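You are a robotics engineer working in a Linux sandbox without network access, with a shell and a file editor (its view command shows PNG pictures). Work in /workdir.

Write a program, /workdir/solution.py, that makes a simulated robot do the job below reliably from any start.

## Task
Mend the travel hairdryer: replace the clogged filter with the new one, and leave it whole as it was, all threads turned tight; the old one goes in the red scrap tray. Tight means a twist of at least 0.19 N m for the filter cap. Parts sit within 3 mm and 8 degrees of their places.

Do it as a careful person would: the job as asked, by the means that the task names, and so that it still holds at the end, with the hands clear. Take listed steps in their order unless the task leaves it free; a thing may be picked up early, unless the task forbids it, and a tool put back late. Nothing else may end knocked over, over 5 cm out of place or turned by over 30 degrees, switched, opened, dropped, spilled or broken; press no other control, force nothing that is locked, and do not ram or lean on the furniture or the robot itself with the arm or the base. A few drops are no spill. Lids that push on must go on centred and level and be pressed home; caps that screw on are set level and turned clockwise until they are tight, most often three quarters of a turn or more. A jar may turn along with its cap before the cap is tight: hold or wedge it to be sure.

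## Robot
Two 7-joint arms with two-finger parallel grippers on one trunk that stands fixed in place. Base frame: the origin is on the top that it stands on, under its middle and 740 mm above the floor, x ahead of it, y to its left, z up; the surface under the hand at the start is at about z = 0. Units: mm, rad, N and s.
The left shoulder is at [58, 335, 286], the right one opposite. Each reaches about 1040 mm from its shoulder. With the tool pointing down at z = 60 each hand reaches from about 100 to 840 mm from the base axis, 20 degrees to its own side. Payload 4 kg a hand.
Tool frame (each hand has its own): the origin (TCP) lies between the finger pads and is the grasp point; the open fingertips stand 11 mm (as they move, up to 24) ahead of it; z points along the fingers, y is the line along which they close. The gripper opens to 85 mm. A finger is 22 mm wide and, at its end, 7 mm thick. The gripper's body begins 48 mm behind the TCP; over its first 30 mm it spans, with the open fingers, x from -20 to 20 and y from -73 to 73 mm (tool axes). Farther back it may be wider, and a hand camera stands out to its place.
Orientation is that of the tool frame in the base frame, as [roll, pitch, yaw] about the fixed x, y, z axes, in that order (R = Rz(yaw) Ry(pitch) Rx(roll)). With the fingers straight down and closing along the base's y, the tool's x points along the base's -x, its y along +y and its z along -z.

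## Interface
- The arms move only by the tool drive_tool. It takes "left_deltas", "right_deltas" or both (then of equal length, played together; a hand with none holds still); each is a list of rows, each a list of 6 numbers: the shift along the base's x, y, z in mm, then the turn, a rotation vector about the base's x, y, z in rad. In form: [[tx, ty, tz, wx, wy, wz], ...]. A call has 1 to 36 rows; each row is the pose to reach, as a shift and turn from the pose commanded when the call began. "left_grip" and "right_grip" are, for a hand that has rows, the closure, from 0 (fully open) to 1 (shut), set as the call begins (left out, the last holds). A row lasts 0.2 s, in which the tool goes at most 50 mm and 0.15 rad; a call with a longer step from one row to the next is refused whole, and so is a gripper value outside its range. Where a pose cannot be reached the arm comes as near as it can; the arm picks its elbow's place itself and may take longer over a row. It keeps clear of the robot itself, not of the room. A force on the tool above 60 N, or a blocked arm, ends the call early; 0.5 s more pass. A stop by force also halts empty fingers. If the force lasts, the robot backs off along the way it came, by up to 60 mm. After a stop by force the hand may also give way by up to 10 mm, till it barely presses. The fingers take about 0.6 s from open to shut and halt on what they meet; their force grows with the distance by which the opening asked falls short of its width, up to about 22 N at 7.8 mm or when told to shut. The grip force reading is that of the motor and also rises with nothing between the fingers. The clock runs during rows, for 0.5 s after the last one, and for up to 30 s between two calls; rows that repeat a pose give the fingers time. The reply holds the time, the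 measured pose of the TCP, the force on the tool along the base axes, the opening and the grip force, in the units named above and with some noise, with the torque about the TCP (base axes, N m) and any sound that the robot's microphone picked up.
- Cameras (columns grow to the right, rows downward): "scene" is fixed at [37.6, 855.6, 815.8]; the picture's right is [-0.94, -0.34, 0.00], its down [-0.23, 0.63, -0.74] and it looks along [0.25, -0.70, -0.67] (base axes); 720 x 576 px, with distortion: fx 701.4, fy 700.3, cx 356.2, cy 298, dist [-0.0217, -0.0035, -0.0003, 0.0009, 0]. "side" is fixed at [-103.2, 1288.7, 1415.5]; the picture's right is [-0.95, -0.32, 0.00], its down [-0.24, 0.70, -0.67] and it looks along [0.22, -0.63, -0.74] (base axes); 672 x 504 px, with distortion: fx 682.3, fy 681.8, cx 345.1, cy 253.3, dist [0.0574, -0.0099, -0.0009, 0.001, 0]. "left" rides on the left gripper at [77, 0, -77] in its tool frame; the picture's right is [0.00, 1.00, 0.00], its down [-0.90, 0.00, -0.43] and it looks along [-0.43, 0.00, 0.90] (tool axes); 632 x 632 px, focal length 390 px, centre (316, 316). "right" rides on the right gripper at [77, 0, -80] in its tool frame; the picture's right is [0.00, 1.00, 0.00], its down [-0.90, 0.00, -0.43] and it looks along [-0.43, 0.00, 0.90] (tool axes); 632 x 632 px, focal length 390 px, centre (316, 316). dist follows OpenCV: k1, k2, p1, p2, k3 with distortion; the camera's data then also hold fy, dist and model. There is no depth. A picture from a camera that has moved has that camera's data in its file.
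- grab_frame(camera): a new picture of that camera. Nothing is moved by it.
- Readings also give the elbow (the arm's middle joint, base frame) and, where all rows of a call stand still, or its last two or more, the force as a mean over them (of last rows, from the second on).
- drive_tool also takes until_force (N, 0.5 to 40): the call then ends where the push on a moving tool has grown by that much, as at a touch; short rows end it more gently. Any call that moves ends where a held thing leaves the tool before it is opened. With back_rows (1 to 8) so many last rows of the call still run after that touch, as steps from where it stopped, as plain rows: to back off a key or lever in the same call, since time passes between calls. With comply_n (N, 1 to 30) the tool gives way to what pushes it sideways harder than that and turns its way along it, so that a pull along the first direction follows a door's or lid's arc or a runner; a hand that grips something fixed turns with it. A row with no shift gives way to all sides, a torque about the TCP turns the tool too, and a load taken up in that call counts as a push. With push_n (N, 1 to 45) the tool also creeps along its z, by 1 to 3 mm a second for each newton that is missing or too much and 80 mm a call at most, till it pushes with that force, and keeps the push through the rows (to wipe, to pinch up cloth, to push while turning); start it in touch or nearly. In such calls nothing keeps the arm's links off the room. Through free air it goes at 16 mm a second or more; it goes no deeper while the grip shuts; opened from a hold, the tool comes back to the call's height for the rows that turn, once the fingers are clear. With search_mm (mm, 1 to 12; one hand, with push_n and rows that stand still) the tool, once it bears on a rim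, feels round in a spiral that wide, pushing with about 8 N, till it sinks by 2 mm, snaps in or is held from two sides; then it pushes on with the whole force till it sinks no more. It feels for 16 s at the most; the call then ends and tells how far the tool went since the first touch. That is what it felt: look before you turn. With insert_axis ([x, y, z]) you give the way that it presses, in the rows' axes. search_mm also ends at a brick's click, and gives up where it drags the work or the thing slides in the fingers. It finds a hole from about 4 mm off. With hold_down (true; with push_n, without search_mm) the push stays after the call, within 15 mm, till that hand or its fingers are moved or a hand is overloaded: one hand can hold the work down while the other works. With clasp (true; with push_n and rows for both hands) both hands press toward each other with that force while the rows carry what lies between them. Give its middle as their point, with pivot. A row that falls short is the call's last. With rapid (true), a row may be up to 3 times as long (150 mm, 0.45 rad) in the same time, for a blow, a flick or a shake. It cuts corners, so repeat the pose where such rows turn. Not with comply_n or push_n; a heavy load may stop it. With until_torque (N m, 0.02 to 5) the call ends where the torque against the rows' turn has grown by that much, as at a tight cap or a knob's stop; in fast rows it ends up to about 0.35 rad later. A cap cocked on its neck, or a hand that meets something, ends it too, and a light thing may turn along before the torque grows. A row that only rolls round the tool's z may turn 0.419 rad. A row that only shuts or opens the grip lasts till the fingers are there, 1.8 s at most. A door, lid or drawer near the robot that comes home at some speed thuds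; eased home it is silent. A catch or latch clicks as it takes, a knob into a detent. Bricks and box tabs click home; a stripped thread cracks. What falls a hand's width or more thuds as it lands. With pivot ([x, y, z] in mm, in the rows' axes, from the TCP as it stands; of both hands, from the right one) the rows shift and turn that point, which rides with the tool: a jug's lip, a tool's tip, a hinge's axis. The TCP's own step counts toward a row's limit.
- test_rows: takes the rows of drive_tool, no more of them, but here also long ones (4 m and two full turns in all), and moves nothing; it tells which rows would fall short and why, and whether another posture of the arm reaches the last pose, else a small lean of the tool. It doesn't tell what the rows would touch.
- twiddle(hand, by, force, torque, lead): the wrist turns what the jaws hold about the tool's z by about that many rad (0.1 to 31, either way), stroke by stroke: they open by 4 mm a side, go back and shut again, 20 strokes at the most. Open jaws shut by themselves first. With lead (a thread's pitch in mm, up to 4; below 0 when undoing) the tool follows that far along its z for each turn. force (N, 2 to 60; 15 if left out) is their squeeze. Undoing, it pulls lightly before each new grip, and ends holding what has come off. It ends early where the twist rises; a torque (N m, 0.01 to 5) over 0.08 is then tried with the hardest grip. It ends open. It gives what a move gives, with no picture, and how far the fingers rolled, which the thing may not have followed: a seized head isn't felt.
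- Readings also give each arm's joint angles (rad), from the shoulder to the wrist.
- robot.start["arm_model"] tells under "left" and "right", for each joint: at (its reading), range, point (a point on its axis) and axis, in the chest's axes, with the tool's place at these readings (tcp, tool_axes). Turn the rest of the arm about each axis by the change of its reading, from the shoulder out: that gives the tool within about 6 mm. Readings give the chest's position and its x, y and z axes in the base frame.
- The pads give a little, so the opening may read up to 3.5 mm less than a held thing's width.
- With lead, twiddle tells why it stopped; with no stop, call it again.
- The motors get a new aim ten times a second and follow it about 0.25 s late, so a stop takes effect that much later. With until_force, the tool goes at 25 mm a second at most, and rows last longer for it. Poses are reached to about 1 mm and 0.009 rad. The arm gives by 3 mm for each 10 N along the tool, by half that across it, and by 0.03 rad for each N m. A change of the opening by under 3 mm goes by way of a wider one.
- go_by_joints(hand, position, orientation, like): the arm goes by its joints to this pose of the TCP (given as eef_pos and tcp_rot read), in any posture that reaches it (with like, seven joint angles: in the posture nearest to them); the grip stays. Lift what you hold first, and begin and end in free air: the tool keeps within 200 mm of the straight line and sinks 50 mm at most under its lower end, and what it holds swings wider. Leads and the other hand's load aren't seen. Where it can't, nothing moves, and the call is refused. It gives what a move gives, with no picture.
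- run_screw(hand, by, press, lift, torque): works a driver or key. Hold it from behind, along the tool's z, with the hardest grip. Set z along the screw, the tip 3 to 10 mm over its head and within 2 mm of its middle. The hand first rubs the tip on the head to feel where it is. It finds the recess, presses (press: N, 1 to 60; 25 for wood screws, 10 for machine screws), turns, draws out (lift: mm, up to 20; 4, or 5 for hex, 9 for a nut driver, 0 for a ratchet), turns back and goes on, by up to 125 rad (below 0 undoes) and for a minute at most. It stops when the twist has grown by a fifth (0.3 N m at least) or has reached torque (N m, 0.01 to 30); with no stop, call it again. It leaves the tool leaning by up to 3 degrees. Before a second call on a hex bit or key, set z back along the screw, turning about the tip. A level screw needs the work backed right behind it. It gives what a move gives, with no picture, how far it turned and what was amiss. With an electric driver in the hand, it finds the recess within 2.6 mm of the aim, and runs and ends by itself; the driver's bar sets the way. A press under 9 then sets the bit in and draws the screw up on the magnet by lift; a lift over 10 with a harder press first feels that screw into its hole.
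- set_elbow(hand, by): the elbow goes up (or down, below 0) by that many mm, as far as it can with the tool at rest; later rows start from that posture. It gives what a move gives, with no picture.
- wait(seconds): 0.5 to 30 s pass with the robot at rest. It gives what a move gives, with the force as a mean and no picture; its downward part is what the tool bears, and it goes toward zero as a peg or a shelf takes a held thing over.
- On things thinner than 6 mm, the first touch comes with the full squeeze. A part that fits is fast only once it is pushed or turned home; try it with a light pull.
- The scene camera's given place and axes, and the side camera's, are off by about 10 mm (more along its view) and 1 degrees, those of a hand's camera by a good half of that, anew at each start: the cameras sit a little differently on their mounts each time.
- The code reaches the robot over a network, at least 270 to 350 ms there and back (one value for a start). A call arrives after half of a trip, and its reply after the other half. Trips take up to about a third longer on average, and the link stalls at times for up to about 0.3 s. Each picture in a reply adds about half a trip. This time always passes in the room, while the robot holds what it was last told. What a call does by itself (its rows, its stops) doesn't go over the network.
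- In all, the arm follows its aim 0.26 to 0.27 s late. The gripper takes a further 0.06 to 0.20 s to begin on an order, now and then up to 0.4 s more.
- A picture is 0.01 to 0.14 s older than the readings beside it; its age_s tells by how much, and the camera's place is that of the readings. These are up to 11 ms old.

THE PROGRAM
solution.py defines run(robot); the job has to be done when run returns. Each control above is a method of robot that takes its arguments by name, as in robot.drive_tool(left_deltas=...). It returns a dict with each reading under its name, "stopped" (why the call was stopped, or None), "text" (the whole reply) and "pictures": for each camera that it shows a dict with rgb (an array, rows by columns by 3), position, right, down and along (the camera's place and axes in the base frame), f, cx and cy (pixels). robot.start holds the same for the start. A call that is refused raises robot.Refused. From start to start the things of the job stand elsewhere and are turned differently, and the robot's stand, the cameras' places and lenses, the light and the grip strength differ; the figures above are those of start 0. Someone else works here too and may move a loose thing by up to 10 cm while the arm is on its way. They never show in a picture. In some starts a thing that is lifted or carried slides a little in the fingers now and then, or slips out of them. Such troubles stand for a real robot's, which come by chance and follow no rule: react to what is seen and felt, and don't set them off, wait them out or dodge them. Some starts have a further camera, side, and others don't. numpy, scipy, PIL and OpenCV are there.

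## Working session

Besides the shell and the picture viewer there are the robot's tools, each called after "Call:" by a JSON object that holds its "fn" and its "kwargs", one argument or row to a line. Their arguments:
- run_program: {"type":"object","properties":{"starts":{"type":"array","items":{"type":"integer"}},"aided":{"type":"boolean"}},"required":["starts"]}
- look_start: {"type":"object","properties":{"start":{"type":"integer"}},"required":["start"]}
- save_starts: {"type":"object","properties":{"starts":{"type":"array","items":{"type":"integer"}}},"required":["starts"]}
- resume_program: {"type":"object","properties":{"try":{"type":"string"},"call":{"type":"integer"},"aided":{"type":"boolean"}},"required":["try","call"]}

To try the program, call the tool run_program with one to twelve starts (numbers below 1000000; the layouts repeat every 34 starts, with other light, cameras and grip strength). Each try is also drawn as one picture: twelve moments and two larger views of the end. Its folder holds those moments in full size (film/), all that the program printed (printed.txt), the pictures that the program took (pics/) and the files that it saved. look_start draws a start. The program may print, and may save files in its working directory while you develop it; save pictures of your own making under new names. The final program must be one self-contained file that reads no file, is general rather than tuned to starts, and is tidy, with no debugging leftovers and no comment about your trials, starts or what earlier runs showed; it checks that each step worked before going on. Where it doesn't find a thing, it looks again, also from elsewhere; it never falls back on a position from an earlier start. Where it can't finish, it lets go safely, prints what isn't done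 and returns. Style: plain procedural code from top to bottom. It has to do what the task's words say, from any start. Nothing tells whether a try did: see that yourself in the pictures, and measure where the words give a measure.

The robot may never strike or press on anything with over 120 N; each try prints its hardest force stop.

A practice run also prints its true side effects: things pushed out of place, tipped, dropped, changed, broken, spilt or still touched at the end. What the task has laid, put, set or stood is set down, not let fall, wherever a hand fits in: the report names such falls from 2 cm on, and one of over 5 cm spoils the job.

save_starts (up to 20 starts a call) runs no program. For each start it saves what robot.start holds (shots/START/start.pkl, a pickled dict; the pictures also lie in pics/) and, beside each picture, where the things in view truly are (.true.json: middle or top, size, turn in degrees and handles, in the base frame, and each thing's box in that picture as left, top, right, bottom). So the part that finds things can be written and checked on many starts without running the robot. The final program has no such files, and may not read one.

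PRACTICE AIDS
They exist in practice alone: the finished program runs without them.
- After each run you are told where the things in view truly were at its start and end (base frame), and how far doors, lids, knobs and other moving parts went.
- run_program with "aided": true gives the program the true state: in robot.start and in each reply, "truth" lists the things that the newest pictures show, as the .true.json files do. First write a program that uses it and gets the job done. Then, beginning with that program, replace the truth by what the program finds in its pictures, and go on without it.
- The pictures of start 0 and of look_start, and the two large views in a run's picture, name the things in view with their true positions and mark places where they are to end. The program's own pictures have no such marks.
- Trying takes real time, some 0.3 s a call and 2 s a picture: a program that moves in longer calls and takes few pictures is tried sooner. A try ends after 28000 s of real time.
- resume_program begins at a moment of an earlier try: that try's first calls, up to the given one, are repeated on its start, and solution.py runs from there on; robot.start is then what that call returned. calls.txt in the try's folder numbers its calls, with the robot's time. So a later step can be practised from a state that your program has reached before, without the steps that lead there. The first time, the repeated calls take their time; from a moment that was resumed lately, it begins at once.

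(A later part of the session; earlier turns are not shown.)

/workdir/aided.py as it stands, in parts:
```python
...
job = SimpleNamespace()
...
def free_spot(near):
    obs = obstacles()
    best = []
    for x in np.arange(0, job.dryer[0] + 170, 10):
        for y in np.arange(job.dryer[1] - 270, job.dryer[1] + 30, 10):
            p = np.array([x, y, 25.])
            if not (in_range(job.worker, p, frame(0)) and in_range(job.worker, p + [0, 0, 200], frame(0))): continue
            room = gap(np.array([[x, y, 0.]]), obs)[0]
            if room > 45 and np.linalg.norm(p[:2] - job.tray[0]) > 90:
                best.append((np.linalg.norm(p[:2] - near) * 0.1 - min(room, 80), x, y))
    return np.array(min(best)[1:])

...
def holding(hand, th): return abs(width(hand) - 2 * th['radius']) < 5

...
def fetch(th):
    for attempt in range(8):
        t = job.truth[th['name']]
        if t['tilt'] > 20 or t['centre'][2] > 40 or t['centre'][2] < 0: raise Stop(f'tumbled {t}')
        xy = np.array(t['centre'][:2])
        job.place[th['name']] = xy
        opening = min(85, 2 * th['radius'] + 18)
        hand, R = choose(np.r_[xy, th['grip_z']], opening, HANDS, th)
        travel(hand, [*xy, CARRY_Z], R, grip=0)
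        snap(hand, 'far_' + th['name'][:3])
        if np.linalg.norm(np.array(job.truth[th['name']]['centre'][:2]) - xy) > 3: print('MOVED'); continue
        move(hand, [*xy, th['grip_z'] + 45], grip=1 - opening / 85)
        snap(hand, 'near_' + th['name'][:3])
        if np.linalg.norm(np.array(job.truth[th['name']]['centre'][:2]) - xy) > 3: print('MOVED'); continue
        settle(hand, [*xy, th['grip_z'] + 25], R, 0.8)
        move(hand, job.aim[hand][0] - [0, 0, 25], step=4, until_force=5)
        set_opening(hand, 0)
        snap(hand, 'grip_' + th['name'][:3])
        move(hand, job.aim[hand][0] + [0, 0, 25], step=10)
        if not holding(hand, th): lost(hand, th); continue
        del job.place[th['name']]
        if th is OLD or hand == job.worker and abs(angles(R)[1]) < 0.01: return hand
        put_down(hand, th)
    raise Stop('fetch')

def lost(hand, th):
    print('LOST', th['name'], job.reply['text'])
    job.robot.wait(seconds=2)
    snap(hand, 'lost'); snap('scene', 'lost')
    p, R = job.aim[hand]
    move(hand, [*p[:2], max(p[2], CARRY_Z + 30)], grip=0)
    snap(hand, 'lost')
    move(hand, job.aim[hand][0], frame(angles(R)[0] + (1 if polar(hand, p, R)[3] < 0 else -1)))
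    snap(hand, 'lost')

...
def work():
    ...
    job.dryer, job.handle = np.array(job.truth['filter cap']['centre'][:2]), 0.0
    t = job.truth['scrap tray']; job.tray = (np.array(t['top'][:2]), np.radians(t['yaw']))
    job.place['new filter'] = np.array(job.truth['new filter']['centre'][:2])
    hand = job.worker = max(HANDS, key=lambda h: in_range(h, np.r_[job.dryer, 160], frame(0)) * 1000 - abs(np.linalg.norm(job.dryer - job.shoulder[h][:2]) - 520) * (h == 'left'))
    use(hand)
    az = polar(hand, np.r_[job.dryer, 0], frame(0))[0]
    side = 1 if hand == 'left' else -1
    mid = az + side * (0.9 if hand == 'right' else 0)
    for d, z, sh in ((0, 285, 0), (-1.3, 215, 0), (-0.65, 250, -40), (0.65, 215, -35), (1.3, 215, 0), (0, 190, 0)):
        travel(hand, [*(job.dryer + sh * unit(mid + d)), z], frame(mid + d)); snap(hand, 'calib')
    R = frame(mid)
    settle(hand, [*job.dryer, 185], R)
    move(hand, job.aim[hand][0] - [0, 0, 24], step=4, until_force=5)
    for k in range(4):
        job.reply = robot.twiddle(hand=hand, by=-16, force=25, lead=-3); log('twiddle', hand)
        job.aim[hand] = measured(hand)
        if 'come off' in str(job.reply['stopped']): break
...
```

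View /workdir/my/m1.png

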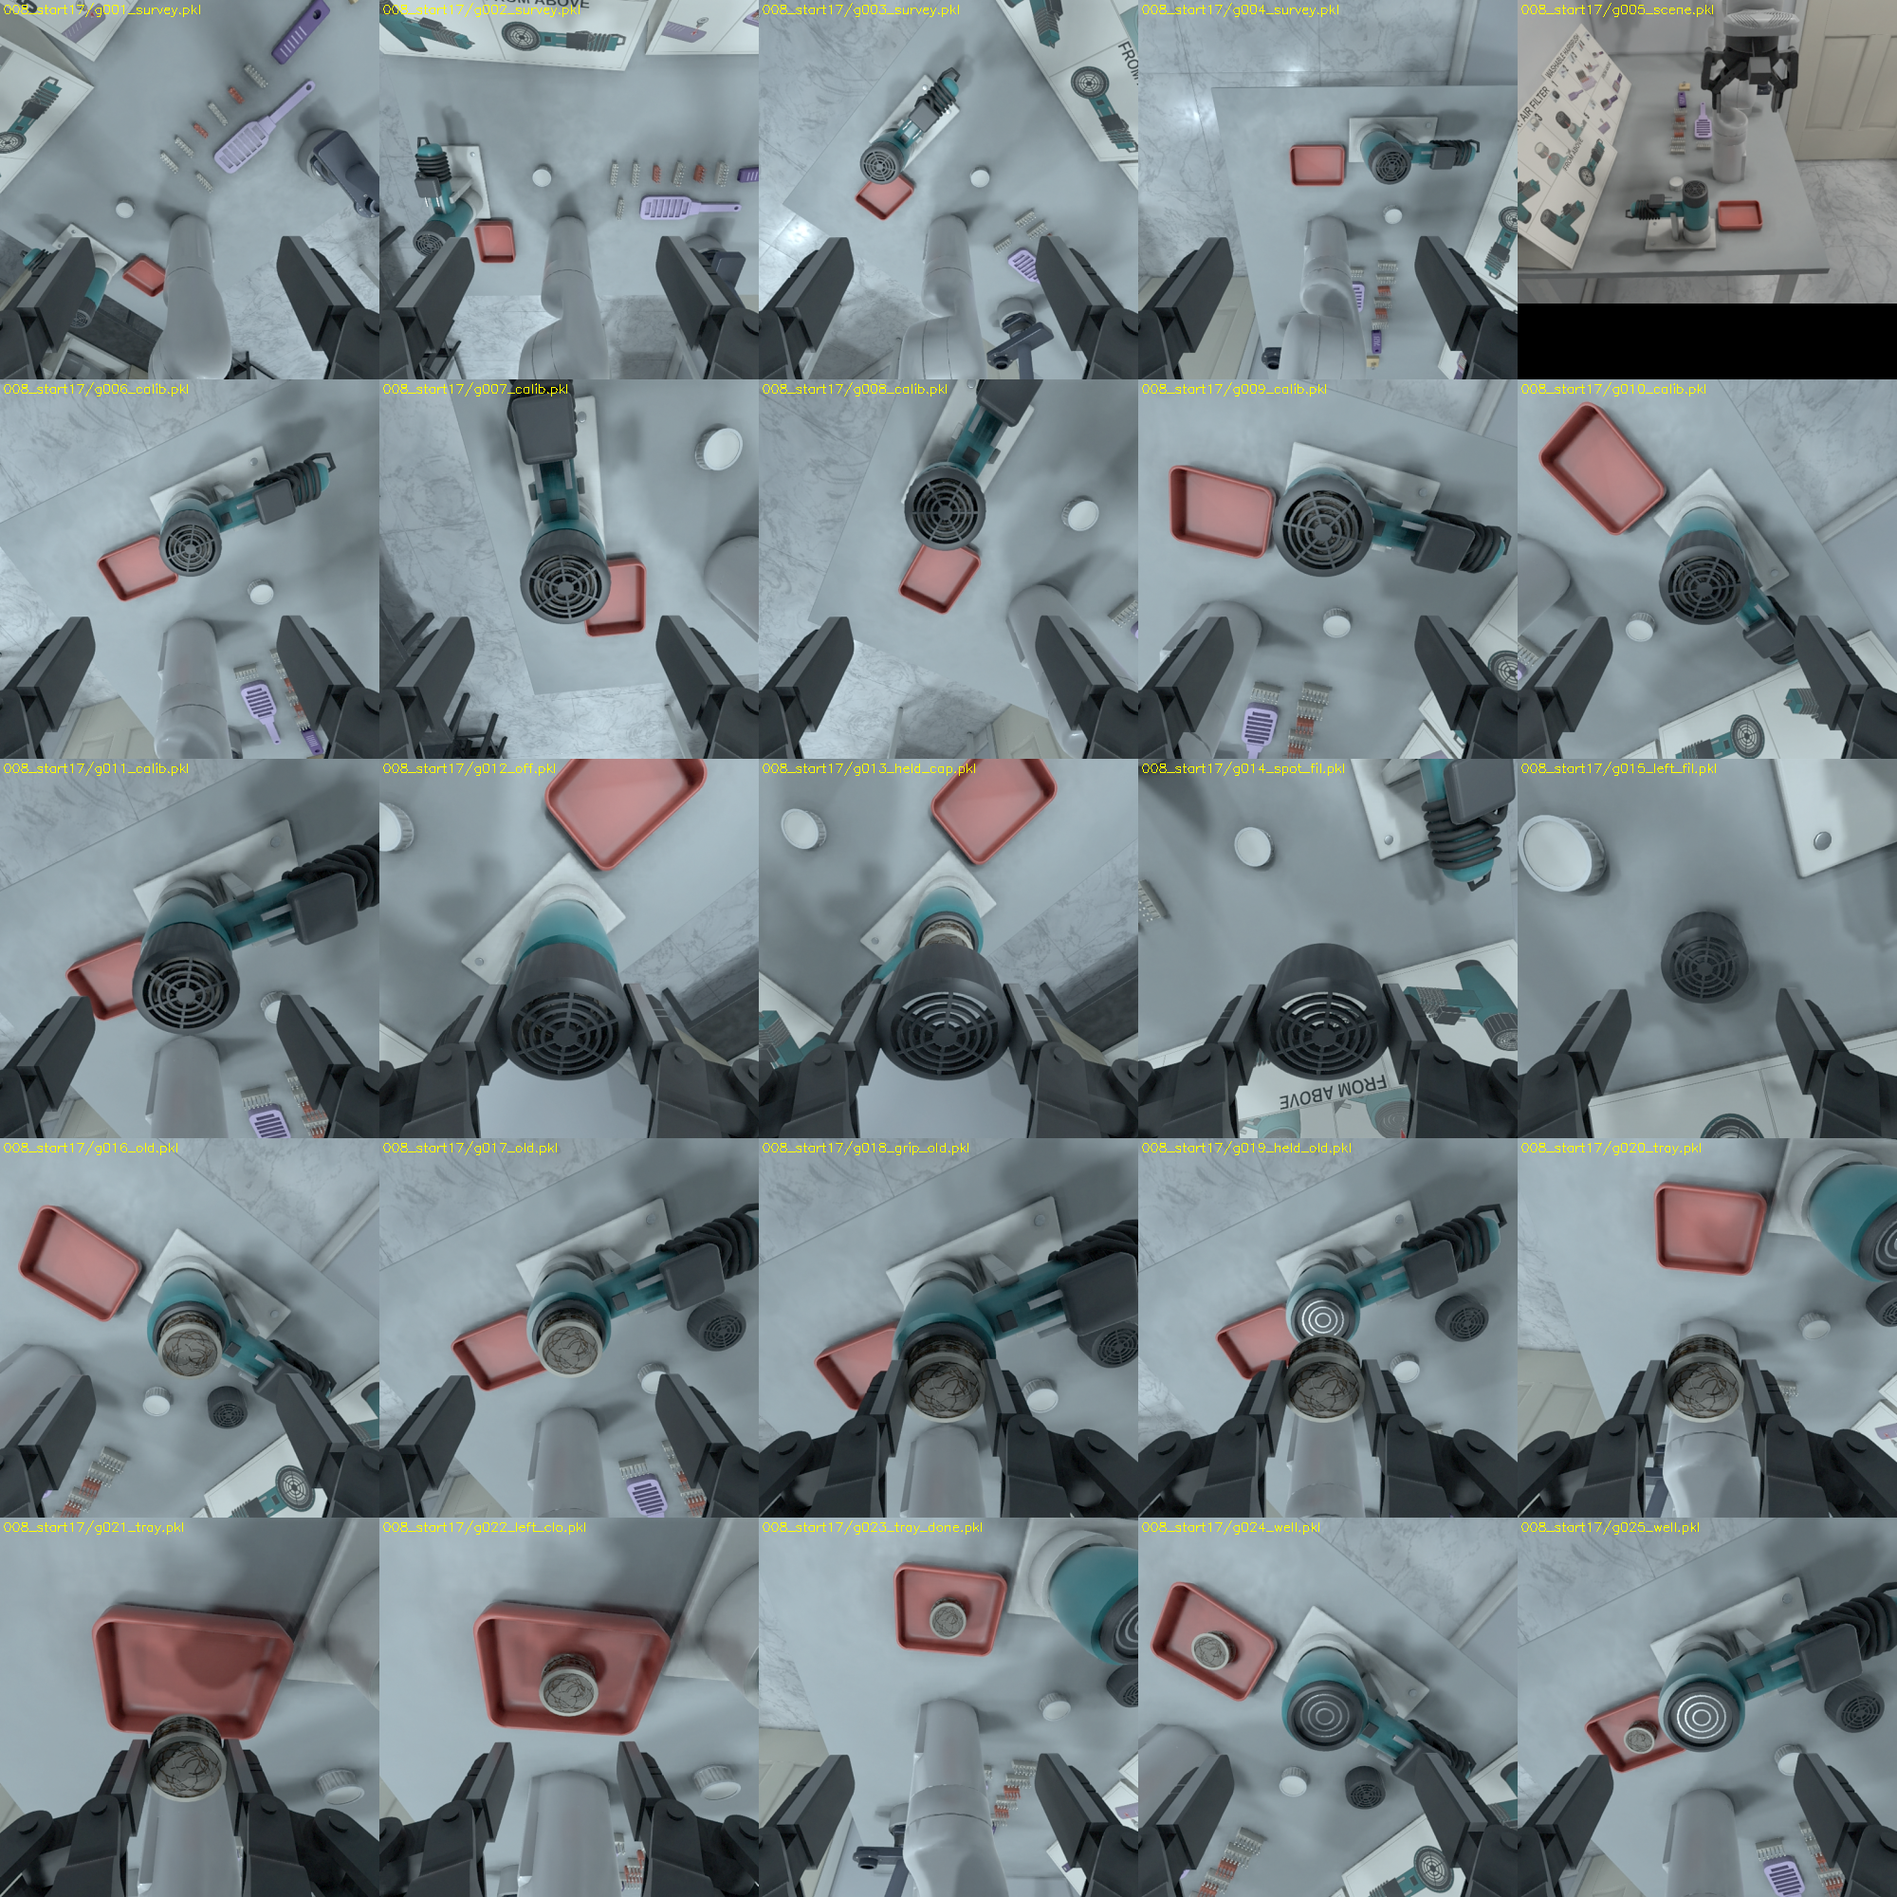

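View /workdir/my/m2.png

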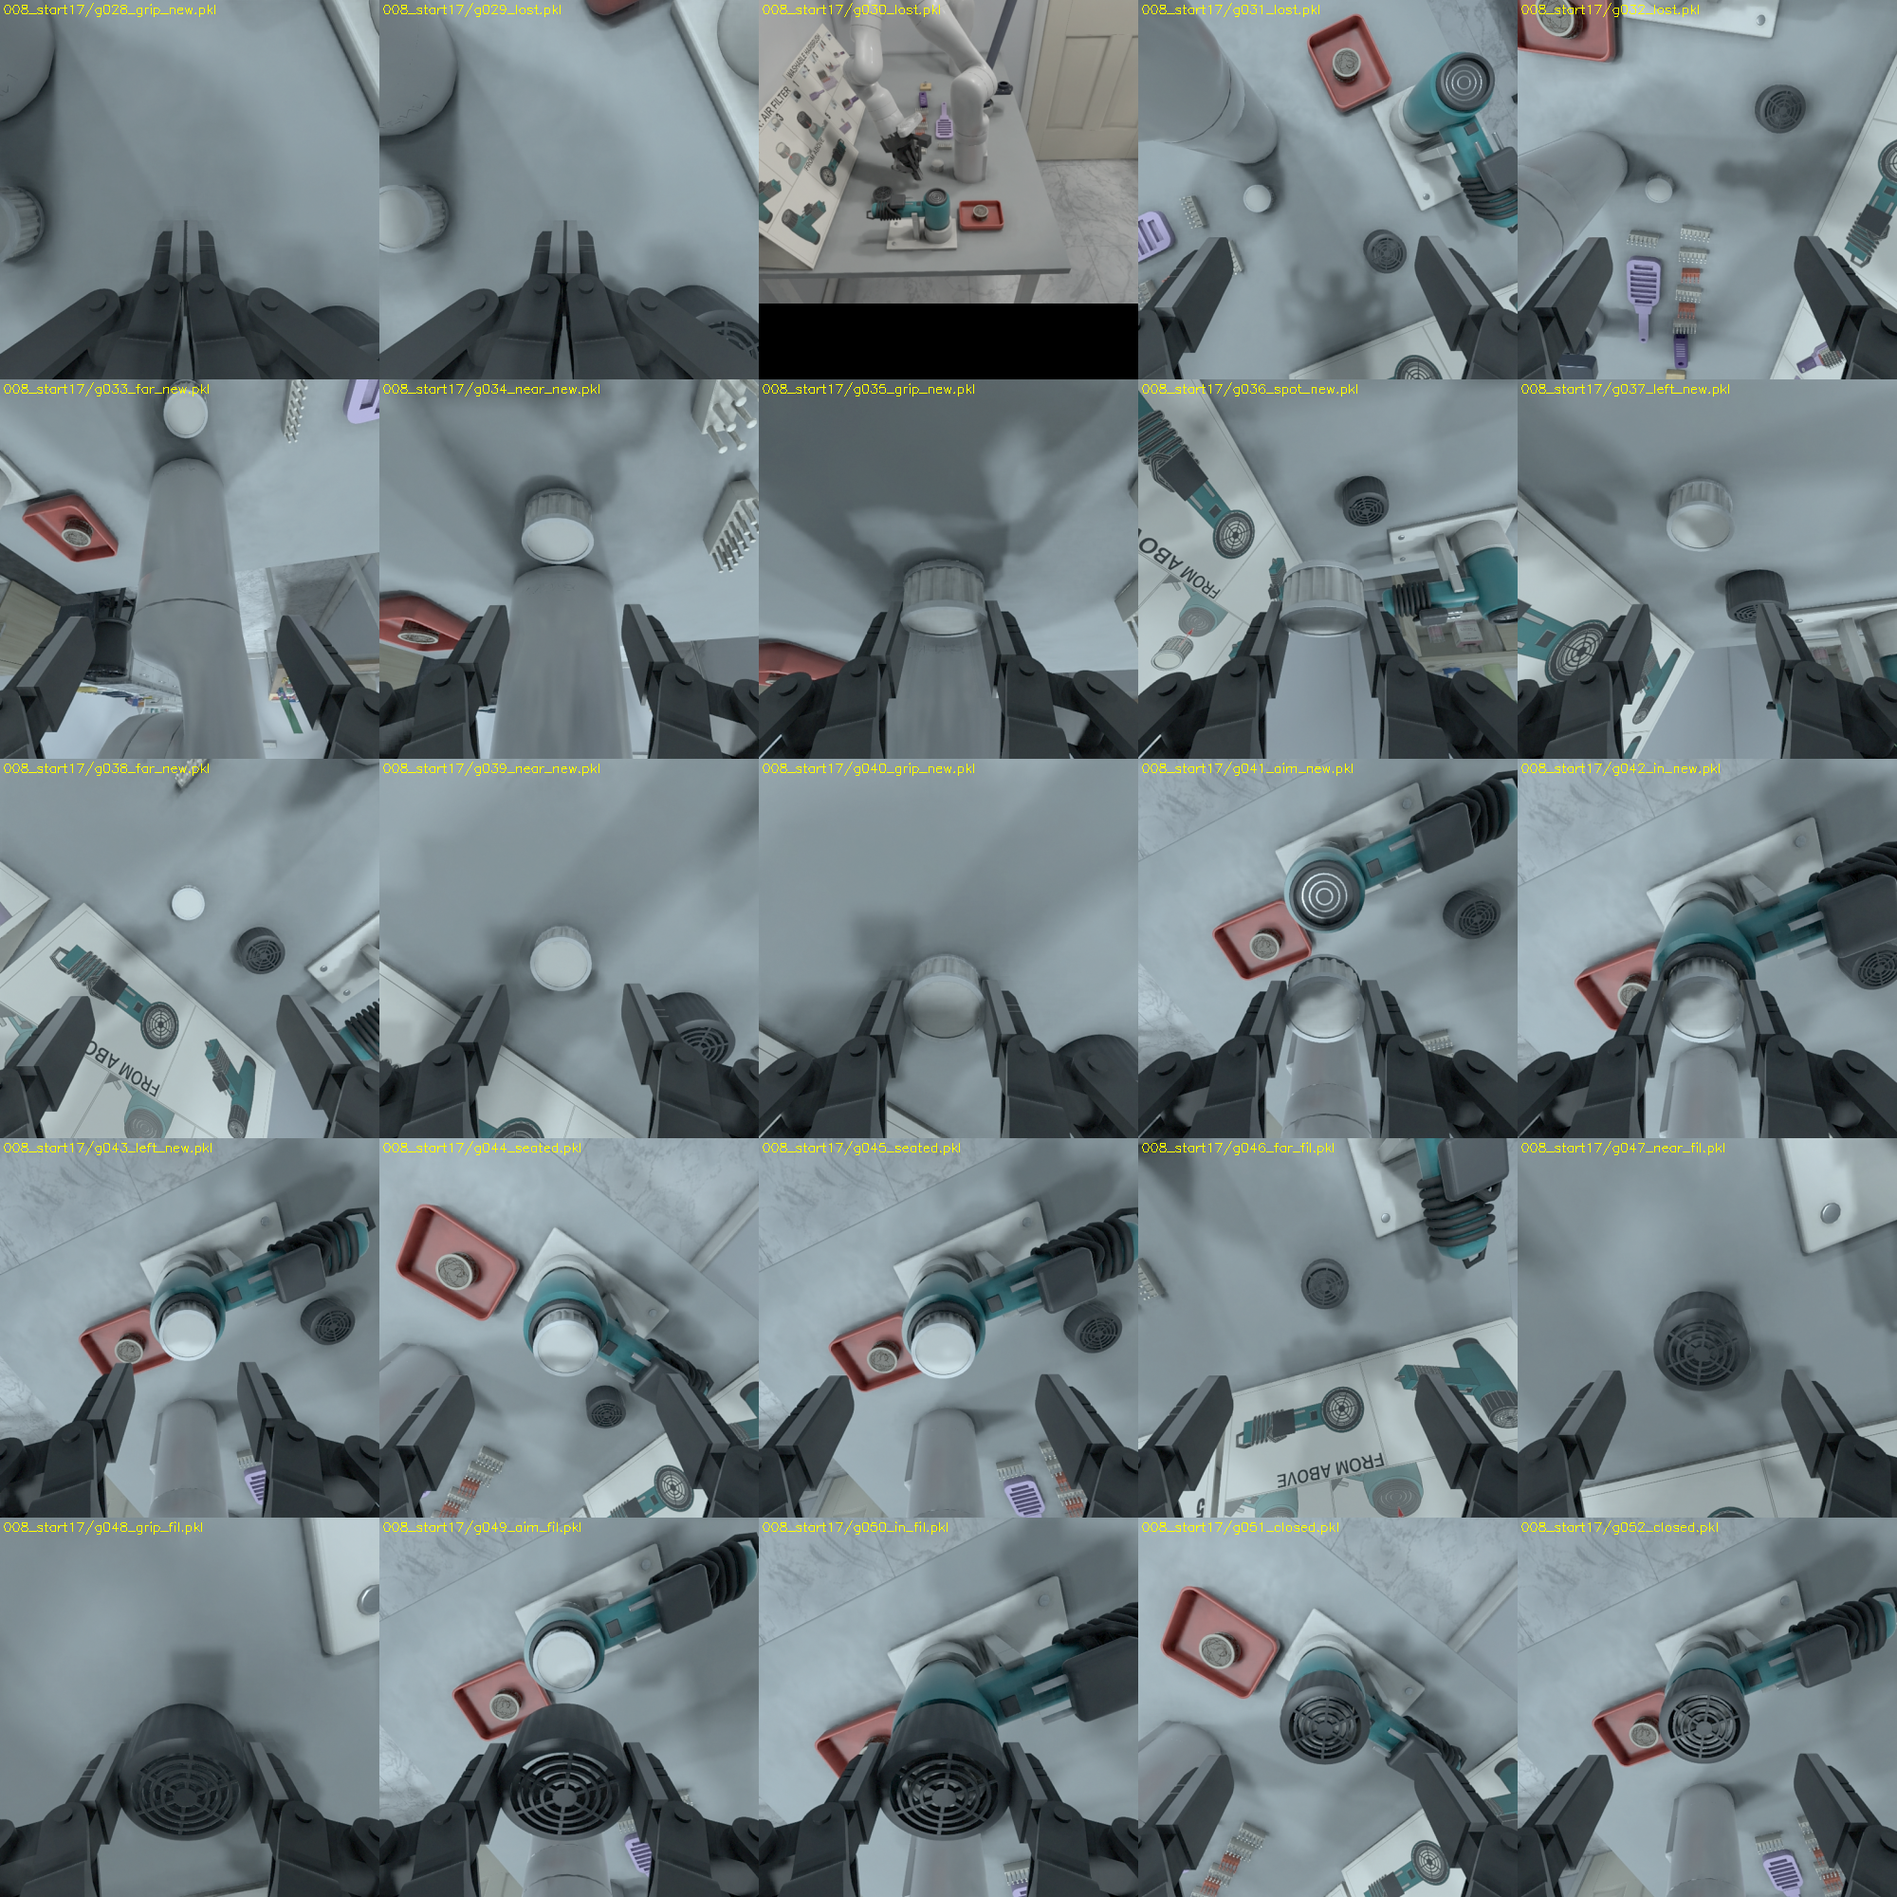

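```bash
cd /workdir; python3 - <<'E'
s=open('aided.py').read()
s=s.replace("if room > 45 and np.linalg.norm(p[:2] - job.tray[0]) > 90:","if room > 45 and np.linalg.norm(p[:2] - job.tray[0]) > 90 and min(np.linalg.norm(p[:2] - s[:2]) for s in job.shoulder.values()) > 200:")
s=s.replace("for d, z, sh in ((0, 285, 0), (-1.3, 215, 0), (-0.65, 250, -40), (0.65, 215, -35), (1.3, 215, 0), (0, 190, 0)):","for d, z, sh in ((0, 285, 0), (-1.3, 215, 0), (-0.4, 225, -45), (1.3, 215, 0), (0.4, 190, 0)):")
s=s.replace("            if not holding(hand, th): lost(hand, th); continue\n            for dx","            if not holding(hand, th): lost(hand, th); continue\n            for dx")
s=s.replace("print('LOST', th['name'], job.reply['text'])","print('LOST', th['name'], job.reply['stopped'])")
open('aided.py','w').write(s)
E
cp aided.py solution.py
```

```text
(no output)
```

Call:
{"fn": "run_program", "kwargs": {
  "starts": [0,2,3,4,6,9,11,15,20,22,23,26],
  "aided": true
}}

```text
start 0: the program ran to its end; ended at 197 s after 76 calls; force stops 0; side effects: filter new is still touched; picture: runs/009_start0/film.png
truly, at the start (base frame, mm): new filter middle [302.0, 376.0, 11.0], turned -34.0 degrees; filter cap middle [203.0, 303.0, 151.0], turned 0.0 degrees; clogged filter middle [203.0, 303.0, 149.0], turned 0.0 degrees; scrap tray top [225.0, 138.0, 4.0], turned -98.0 degrees; long pin row middle [265.0, -17.0, 14.0], turned -94.0 degrees; dryer leaflet middle [566.0, 179.0, 133.0], turned -95.0 degrees; long pin row middle [265.0, -62.0, 14.0], turned -90.0 degrees; short pin row middle [265.0, -107.0, 14.0], turned -86.0 degrees; red scrap tray middle [225.0, 138.0, 13.0], turned -98.0 degrees; travel dryer middle [268.0, 303.0, 77.0],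 turned 0.0 degrees; long pin row middle [182.0, -37.0, 14.0], turned -94.0 degrees; long pin row middle [265.0, -152.0, 14.0], turned -94.0 degrees; short pin row middle [265.0, -197.0, 14.0], turned -90.0 degrees; brush body middle [182.0, -197.0, 7.0], turned -90.0 degrees; hairbrush leaflet middle [581.0, -267.0, 133.0], turned -90.0 degrees; long pin row middle [265.0, -242.0, 14.0], turned -86.0 degrees
truly, at the end (base frame, mm): new filter middle [302.0, 375.0, 36.0], turned -34.0 degrees; filter cap middle [359.0, 192.0, 16.0], turned -153.0 degrees; clogged filter middle [224.0, 139.0, 15.0], turned 151.0 degrees; scrap tray top [225.0, 138.0, 4.0], turned -98.0 degrees; travel dryer middle [269.0, 304.0, 77.0], turned 2.0 degrees; red scrap tray middle [225.0, 138.0, 13.0], turned -98.0 degrees; dryer leaflet middle [566.0, 179.0, 133.0], turned -95.0 degrees; brush grip middle [263.0, -335.0, 9.0], turned -85.0 degrees; long pin row middle [265.0, -17.0, 14.0], turned -94.0 degrees; long pin row middle [265.0, -242.0, 14.0], turned -86.0 degrees; hairbrush leaflet middle [581.0, -267.0, 133.0], turned -90.0 degrees; peg block middle [257.0, -442.0, 10.0], turned -90.0 degrees; short pin row middle [265.0, -197.0, 14.0], turned -90.0 degrees; long pin row middle [182.0, -37.0, 14.0], turned -94.0 degrees; long pin row middle [265.0, -152.0, 14.0], turned -94.0 degrees; long pin row middle [265.0, -62.0, 14.0], turned -90.0 degrees
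224.1, 137.8, 220.4] r[3.14, 0.007, 3.06] F[0.8, -0.1, 1.1] w85.2 q[0.826, 0.611, -0.693, 1.443, 0.407, 1.229, 1.494]  
   snap 22 tray_done [('new filter', [302.0, 376.0, 11.0], 0), ('clogged filter', [224.0, 139.0, 15.0], 0), ('filter cap', [359.0, 192.0, 16.0], 0)] [225.0, 138.0, 4.0]
 172.7 drive right p[204.2, 301.5, 200.1] r[3.142, 0.002, 1.452] F[-0.4, -1.0, 1.3] w85.2 q[1.26, 0.937, -0.26, 0.74, 0.209, 1.484, 0.016]  
   snap 23 well [('new filter', [302.0, 376.0, 11.0], 0), ('clogged filter', [224.0, 139.0, 15.0], 0), ('filter cap', [359.0, 192.0, 16.0], 0)] [225.0, 138.0, 4.0]
 176.2 drive right p[203.9, 302.4, 199.5] r[3.14, -0.002, 0.452] F[0.7, 0.2, -0.1] w85.2 q[1.321, 0.927, -0.077, 0.742, 0.065, 1.475, -0.922]  
   snap 24 well [('new filter', [302.0, 376.0, 11.0], 0), ('clogged filter', [224.0, 139.0, 15.0], 0), ('filter cap', [359.0, 192.0, 16.0], 0)] [225.0, 138.0, 4.0]
 182.9 drive right p[317.8, -331.3, 401.5] r[-3.137, -0.007, 0.005] F[0.2, 1.1, 0.7] w85.2 q[0.246, -0.15, 0.215, 1.689, 0.026, 1.592, -0.028]  
   pose left [86.  8.] room 15 cost 67
 186.5 drive left p[302.4, 375.9, 219.0] r[-3.14, 0.141, 1.503] F[0.4, 0.2, -1.0] w85.2 q[-0.211, 0.007, 0.145, 2.178, -0.152, 1.021, -1.063]  
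   snap 25 far_new [('new filter', [302.0, 376.0, 11.0], 0), ('clogged filter', [224.0, 139.0, 15.0], 0), ('filter cap', [359.0, 192.0, 16.0], 0)] [225.0, 138.0, 4.0]
 188.6 drive left p[302.3, 376.4, 76.3] r[-3.14, 0.143, 1.503] F[-1.2, 0.1, -1.0] w56.4 q[-0.291, 0.372, 0.084, 2.419, -0.379, 0.445, -0.782]  
   snap 26 near_new [('new filter', [302.0, 376.0, 11.0], 0), ('clogged filter', [224.0, 139.0, 15.0], 0), ('filter cap', [359.0, 192.0, 16.0], 0)] [225.0, 138.0, 4.0]
 190.2 drive left p[301.7, 375.5, 56.9] r[-3.141, 0.143, 1.504] F[-0.7, 0.7, 0.1] w56.4 q[-0.328, 0.438, 0.037, 2.442, -0.433, 0.353, -0.73]  
 192.4 drive left p[302.2, 376.2, 30.5] r[-3.142, 0.143, 1.503] F[-0.3, -0.2, -0.6] w56.4 q[-0.391, 0.536, -0.044, 2.457, -0.489, 0.232, -0.67]  
 194.4 drive left p[302.0, 376.1, 30.5] r[-3.142, 0.143, 1.503] F[0.9, -0.5, -0.1] w38.1 q[-0.393, 0.538, -0.045, 2.459, -0.489, 0.23, -0.67]  
   snap 27 grip_new [('new filter', [302.0, 376.0, 11.0], 0), ('clogged filter', [224.0, 139.0, 15.0], 0), ('filter cap', [359.0, 192.0, 16.0], 0)] [225.0, 138.0, 4.0]
 196.4 drive left p[302.0, 375.3, 56.3] r[3.14, 0.143, 1.505] F[0.2, 0.6, 0.1] w38.1 q[-0.325, 0.44, 0.038, 2.443, -0.44, 0.349, -0.723]  
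spot [100. 132.]
STOP no pose for [100. 132.  32.]

start 2: the program ran to its end; ended at 333 s after 120 calls; force stops 0; side effects: none; picture: runs/009_start2/film.png
truly, at the start (base frame, mm): new filter middle [347.0, 215.0, 11.0], turned -56.0 degrees; filter cap middle [253.0, 303.0, 151.0], turned 0.0 degrees; clogged filter middle [253.0, 303.0, 149.0], turned 0.0 degrees; scrap tray top [218.0, 134.0, 4.0], turned -82.0 degrees; long pin row middle [315.0, -17.0, 14.0], turned -94.0 degrees; long pin row middle [315.0, -62.0, 14.0], turned -90.0 degrees; travel dryer middle [318.0, 303.0, 77.0], turned 0.0 degrees; short pin row middle [315.0, -107.0, 14.0], turned -86.0 degrees; long pin row middle [232.0, -37.0, 14.0], turned -94.0 degrees; red scrap tray middle [218.0, 134.0, 13.0], turned -82.0 degrees; dryer leaflet middle [633.0, 189.0, 133.0], turned -90.0 degrees; long pin row middle [315.0, -152.0, 14.0], turned -94.0 degrees; short pin row middle [315.0, -197.0, 14.0], turned -90.0 degrees; brush body middle [232.0, -197.0, 7.0], turned -90.0 degrees
truly, at the end (base frame, mm): new filter middle [254.0, 303.0, 149.0], turned 37.0 degrees; filter cap middle [254.0, 303.0, 151.0], turned 71.0 degrees; clogged filter middle [218.0, 134.0, 15.0], turned 171.0 degrees; scrap tray top [218.0, 134.0, 4.0], turned -82.0 degrees; brush grip middle [313.0, -335.0, 9.0], turned -85.0 degrees; long pin row middle [315.0, -242.0, 14.0], turned -86.0 degrees; peg block middle [307.0, -442.0, 10.0], turned -90.0 degrees; short pin row middle [315.0, -197.0, 14.0], turned -90.0 degrees; long pin row middle [315.0, -152.0, 14.0], turned -94.0 degrees; brush body middle [232.0, -197.0, 7.0], turned -90.0 degrees; hairbrush leaflet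 middle [631.0, -267.0, 133.0], turned -90.0 degrees; short pin row middle [315.0, -107.0, 14.0], turned -86.0 degrees
  10. ] 0
 241.5 drive right p[253.1, 302.3, 213.7] r[-3.138, -0.002, 0.375] F[-0.1, -0.6, -0.7] w56.8 q[1.281, 0.963, 0.03, 0.616, -0.024, 1.559, -0.888]  
 242.7 drive right p[254.1, 302.3, 189.3] r[-3.141, -0.001, 0.374] F[0.0, 0.5, 0.5] w56.8 q[1.281, 0.972, 0.03, 0.675, -0.023, 1.494, -0.888]  
 244.0 drive right p[252.1, 302.5, 190.2] r[-3.141, -0.001, 0.374] F[0.2, 0.2, -0.6] w56.8 q[1.283, 0.97, 0.03, 0.675, -0.023, 1.496, -0.89]  
 245.3 drive right p[252.9, 301.5, 190.1] r[-3.141, -0.001, 0.374] F[-0.2, -0.5, 0.0] w56.8 q[1.281, 0.967, 0.03, 0.681, -0.023, 1.492, -0.888]  
 246.7 drive right p[252.9, 301.5, 189.9] r[-3.141, -0.001, 0.374] F[0.7, 1.1, -0.2] w56.8 q[1.283, 0.969, 0.03, 0.681, -0.023, 1.492, -0.888]  
 248.1 drive right p[253.1, 302.4, 189.2] r[-3.141, -0.001, 0.374] F[-0.9, -0.4, -0.7] w56.8 q[1.283, 0.972, 0.03, 0.677, -0.023, 1.494, -0.89]  
 252.3 drive right p[253.8, 302.8, 170.9] r[-3.14, -0.003, 0.374] F[0.0, -0.2, 1.3] w56.8 q[1.281, 0.977, 0.028, 0.723, -0.023, 1.438, -0.888] stopped in row 17 (right hand): the force on the tool changed by as much as was asked; the commanded pose now lies on the row's line, as far along as the tool got 
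   snap 37 in_fil [('new filter', [254.0, 303.0, 149.0], 0), ('clogged filter', [218.0, 134.0, 15.0], 0), ('filter cap', [253.0, 302.0, 160.0], 0)] [218.0, 134.0, 4.0]
 319.6 twiddle right p[253.7, 303.3, 166.4] r[3.131, 0.009, 1.398] F[-0.1, -0.4, 0.3] w69.7 q[1.223, 1.004, -0.182, 0.698, 0.166, 1.457, 0.056] the twist at the wrist rose to the torque asked for ['fingers rolled: 11.362', 'strokes: 7']
 321.8 drive right p[252.6, 302.5, 221.0] r[3.131, 0.009, 1.398] F[0.4, 0.7, -0.6] w85.1 q[1.234, 0.988, -0.18, 0.555, 0.161, 1.613, 0.07]  
 323.1 drive right p[253.0, 301.2, 215.0] r[-3.142, 0.0, 1.376] F[-0.2, 0.1, 0.2] w85.1 q[1.223, 0.974, -0.183, 0.602, 0.152, 1.573, 0.049]  
   snap 38 closed [('new filter', [254.0, 303.0, 149.0], 0), ('clogged filter', [218.0, 134.0, 15.0], 0), ('filter cap', [254.0, 303.0, 151.0], 0)] [218.0, 134.0, 4.0]
 326.6 drive right p[253.3, 302.2, 215.2] r[-3.14, 0.002, 0.373] F[0.2, -0.1, 0.0] w85.1 q[1.264, 0.969, -0.024, 0.602, 0.017, 1.571, -0.906]  
   snap 39 closed [('new filter', [254.0, 303.0, 149.0], 0), ('clogged filter', [218.0, 134.0, 15.0], 0), ('filter cap', [254.0, 303.0, 151.0], 0)] [218.0, 134.0, 4.0]
 333.1 drive right p[319.8, -329.8, 399.6] r[-3.14, -0.003, 0.0] F[-0.9, 1.0, -1.0] w85.1 q[0.267, -0.143, 0.225, 1.689, 0.03, 1.588, -0.044]

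start 3: the program ran to its end; ended at 403 s after 166 calls; force stops 0; side effects: none; picture: runs/009_start3/film.png
truly, at the start (base frame, mm): new filter middle [39.0, 584.0, 11.0], turned 145.0 degrees; filter cap middle [153.0, 553.0, 151.0], turned 0.0 degrees; clogged filter middle [153.0, 553.0, 149.0], turned 0.0 degrees; scrap tray top [207.0, 389.0, 4.0], turned -149.0 degrees; travel dryer middle [218.0, 553.0, 77.0], turned 0.0 degrees; hairbrush leaflet middle [531.0, -17.0, 133.0], turned -90.0 degrees; short pin row middle [215.0, 53.0, 14.0], turned -90.0 degrees; long pin row middle [215.0, 98.0, 14.0], turned -94.0 degrees; long pin row middle [215.0, 8.0, 14.0], turned -86.0 degrees; short pin row middle [215.0, 143.0, 14.0], turned -86.0 degrees; long pin row middle [215.0, 188.0, 14.0], turned -90.0 degrees; long pin row middle [215.0, 233.0, 14.0], turned -94.0 degrees; brush grip middle [213.0, -85.0, 9.0], turned -85.0 degrees; brush body middle [132.0, 53.0, 7.0], turned -90.0 degrees; peg block middle [207.0, -192.0, 10.0], turned -90.0 degrees
truly, at the end (base frame, mm): new filter middle [153.0, 554.0, 149.0], turned 169.0 degrees; filter cap middle [153.0, 554.0, 151.0], turned -93.0 degrees; clogged filter middle [203.0, 397.0, 15.0], turned 71.0 degrees; scrap tray top [207.0, 390.0, 4.0], turned -149.0 degrees; travel dryer middle [218.0, 553.0, 77.0], turned -1.0 degrees; red scrap tray middle [207.0, 390.0, 13.0], turned -149.0 degrees; dryer leaflet middle [490.0, 441.0, 133.0], turned -91.0 degrees; long pin row middle [215.0, 233.0, 14.0], turned -94.0 degrees; long pin row middle [132.0, 213.0, 14.0], turned -94.0 degrees; long pin row middle [215.0, 188.0, 14.0], turned -90.0 degrees; peg block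 middle [207.0, -192.0, 10.0], turned -90.0 degrees
[152.5, 552.8, 190.9] r[3.138, -0.002, 1.173] F[-0.2, -0.4, -0.6] w56.3 q[-1.805, 0.031, -0.625, 2.26, 0.021, 0.853, -0.007]  
 324.6 drive left p[153.8, 552.4, 189.2] r[3.138, -0.002, 1.173] F[0.1, 0.1, -0.4] w56.3 q[-1.799, 0.035, -0.628, 2.265, 0.023, 0.846, -0.016]  
 325.9 drive left p[152.8, 553.2, 189.3] r[3.138, -0.002, 1.173] F[0.2, -0.2, 0.4] w56.3 q[-1.801, 0.037, -0.627, 2.264, 0.024, 0.846, -0.012]  
 330.0 drive left p[154.5, 554.2, 170.9] r[3.139, 0.0, 1.173] F[-0.8, -0.2, 0.0] w56.3 q[-1.77, 0.091, -0.623, 2.297, 0.072, 0.771, -0.075] stopped in row 16 (left hand): the force on the tool changed by as much as was asked; the commanded pose now lies on the row's line, as far along as the tool got 
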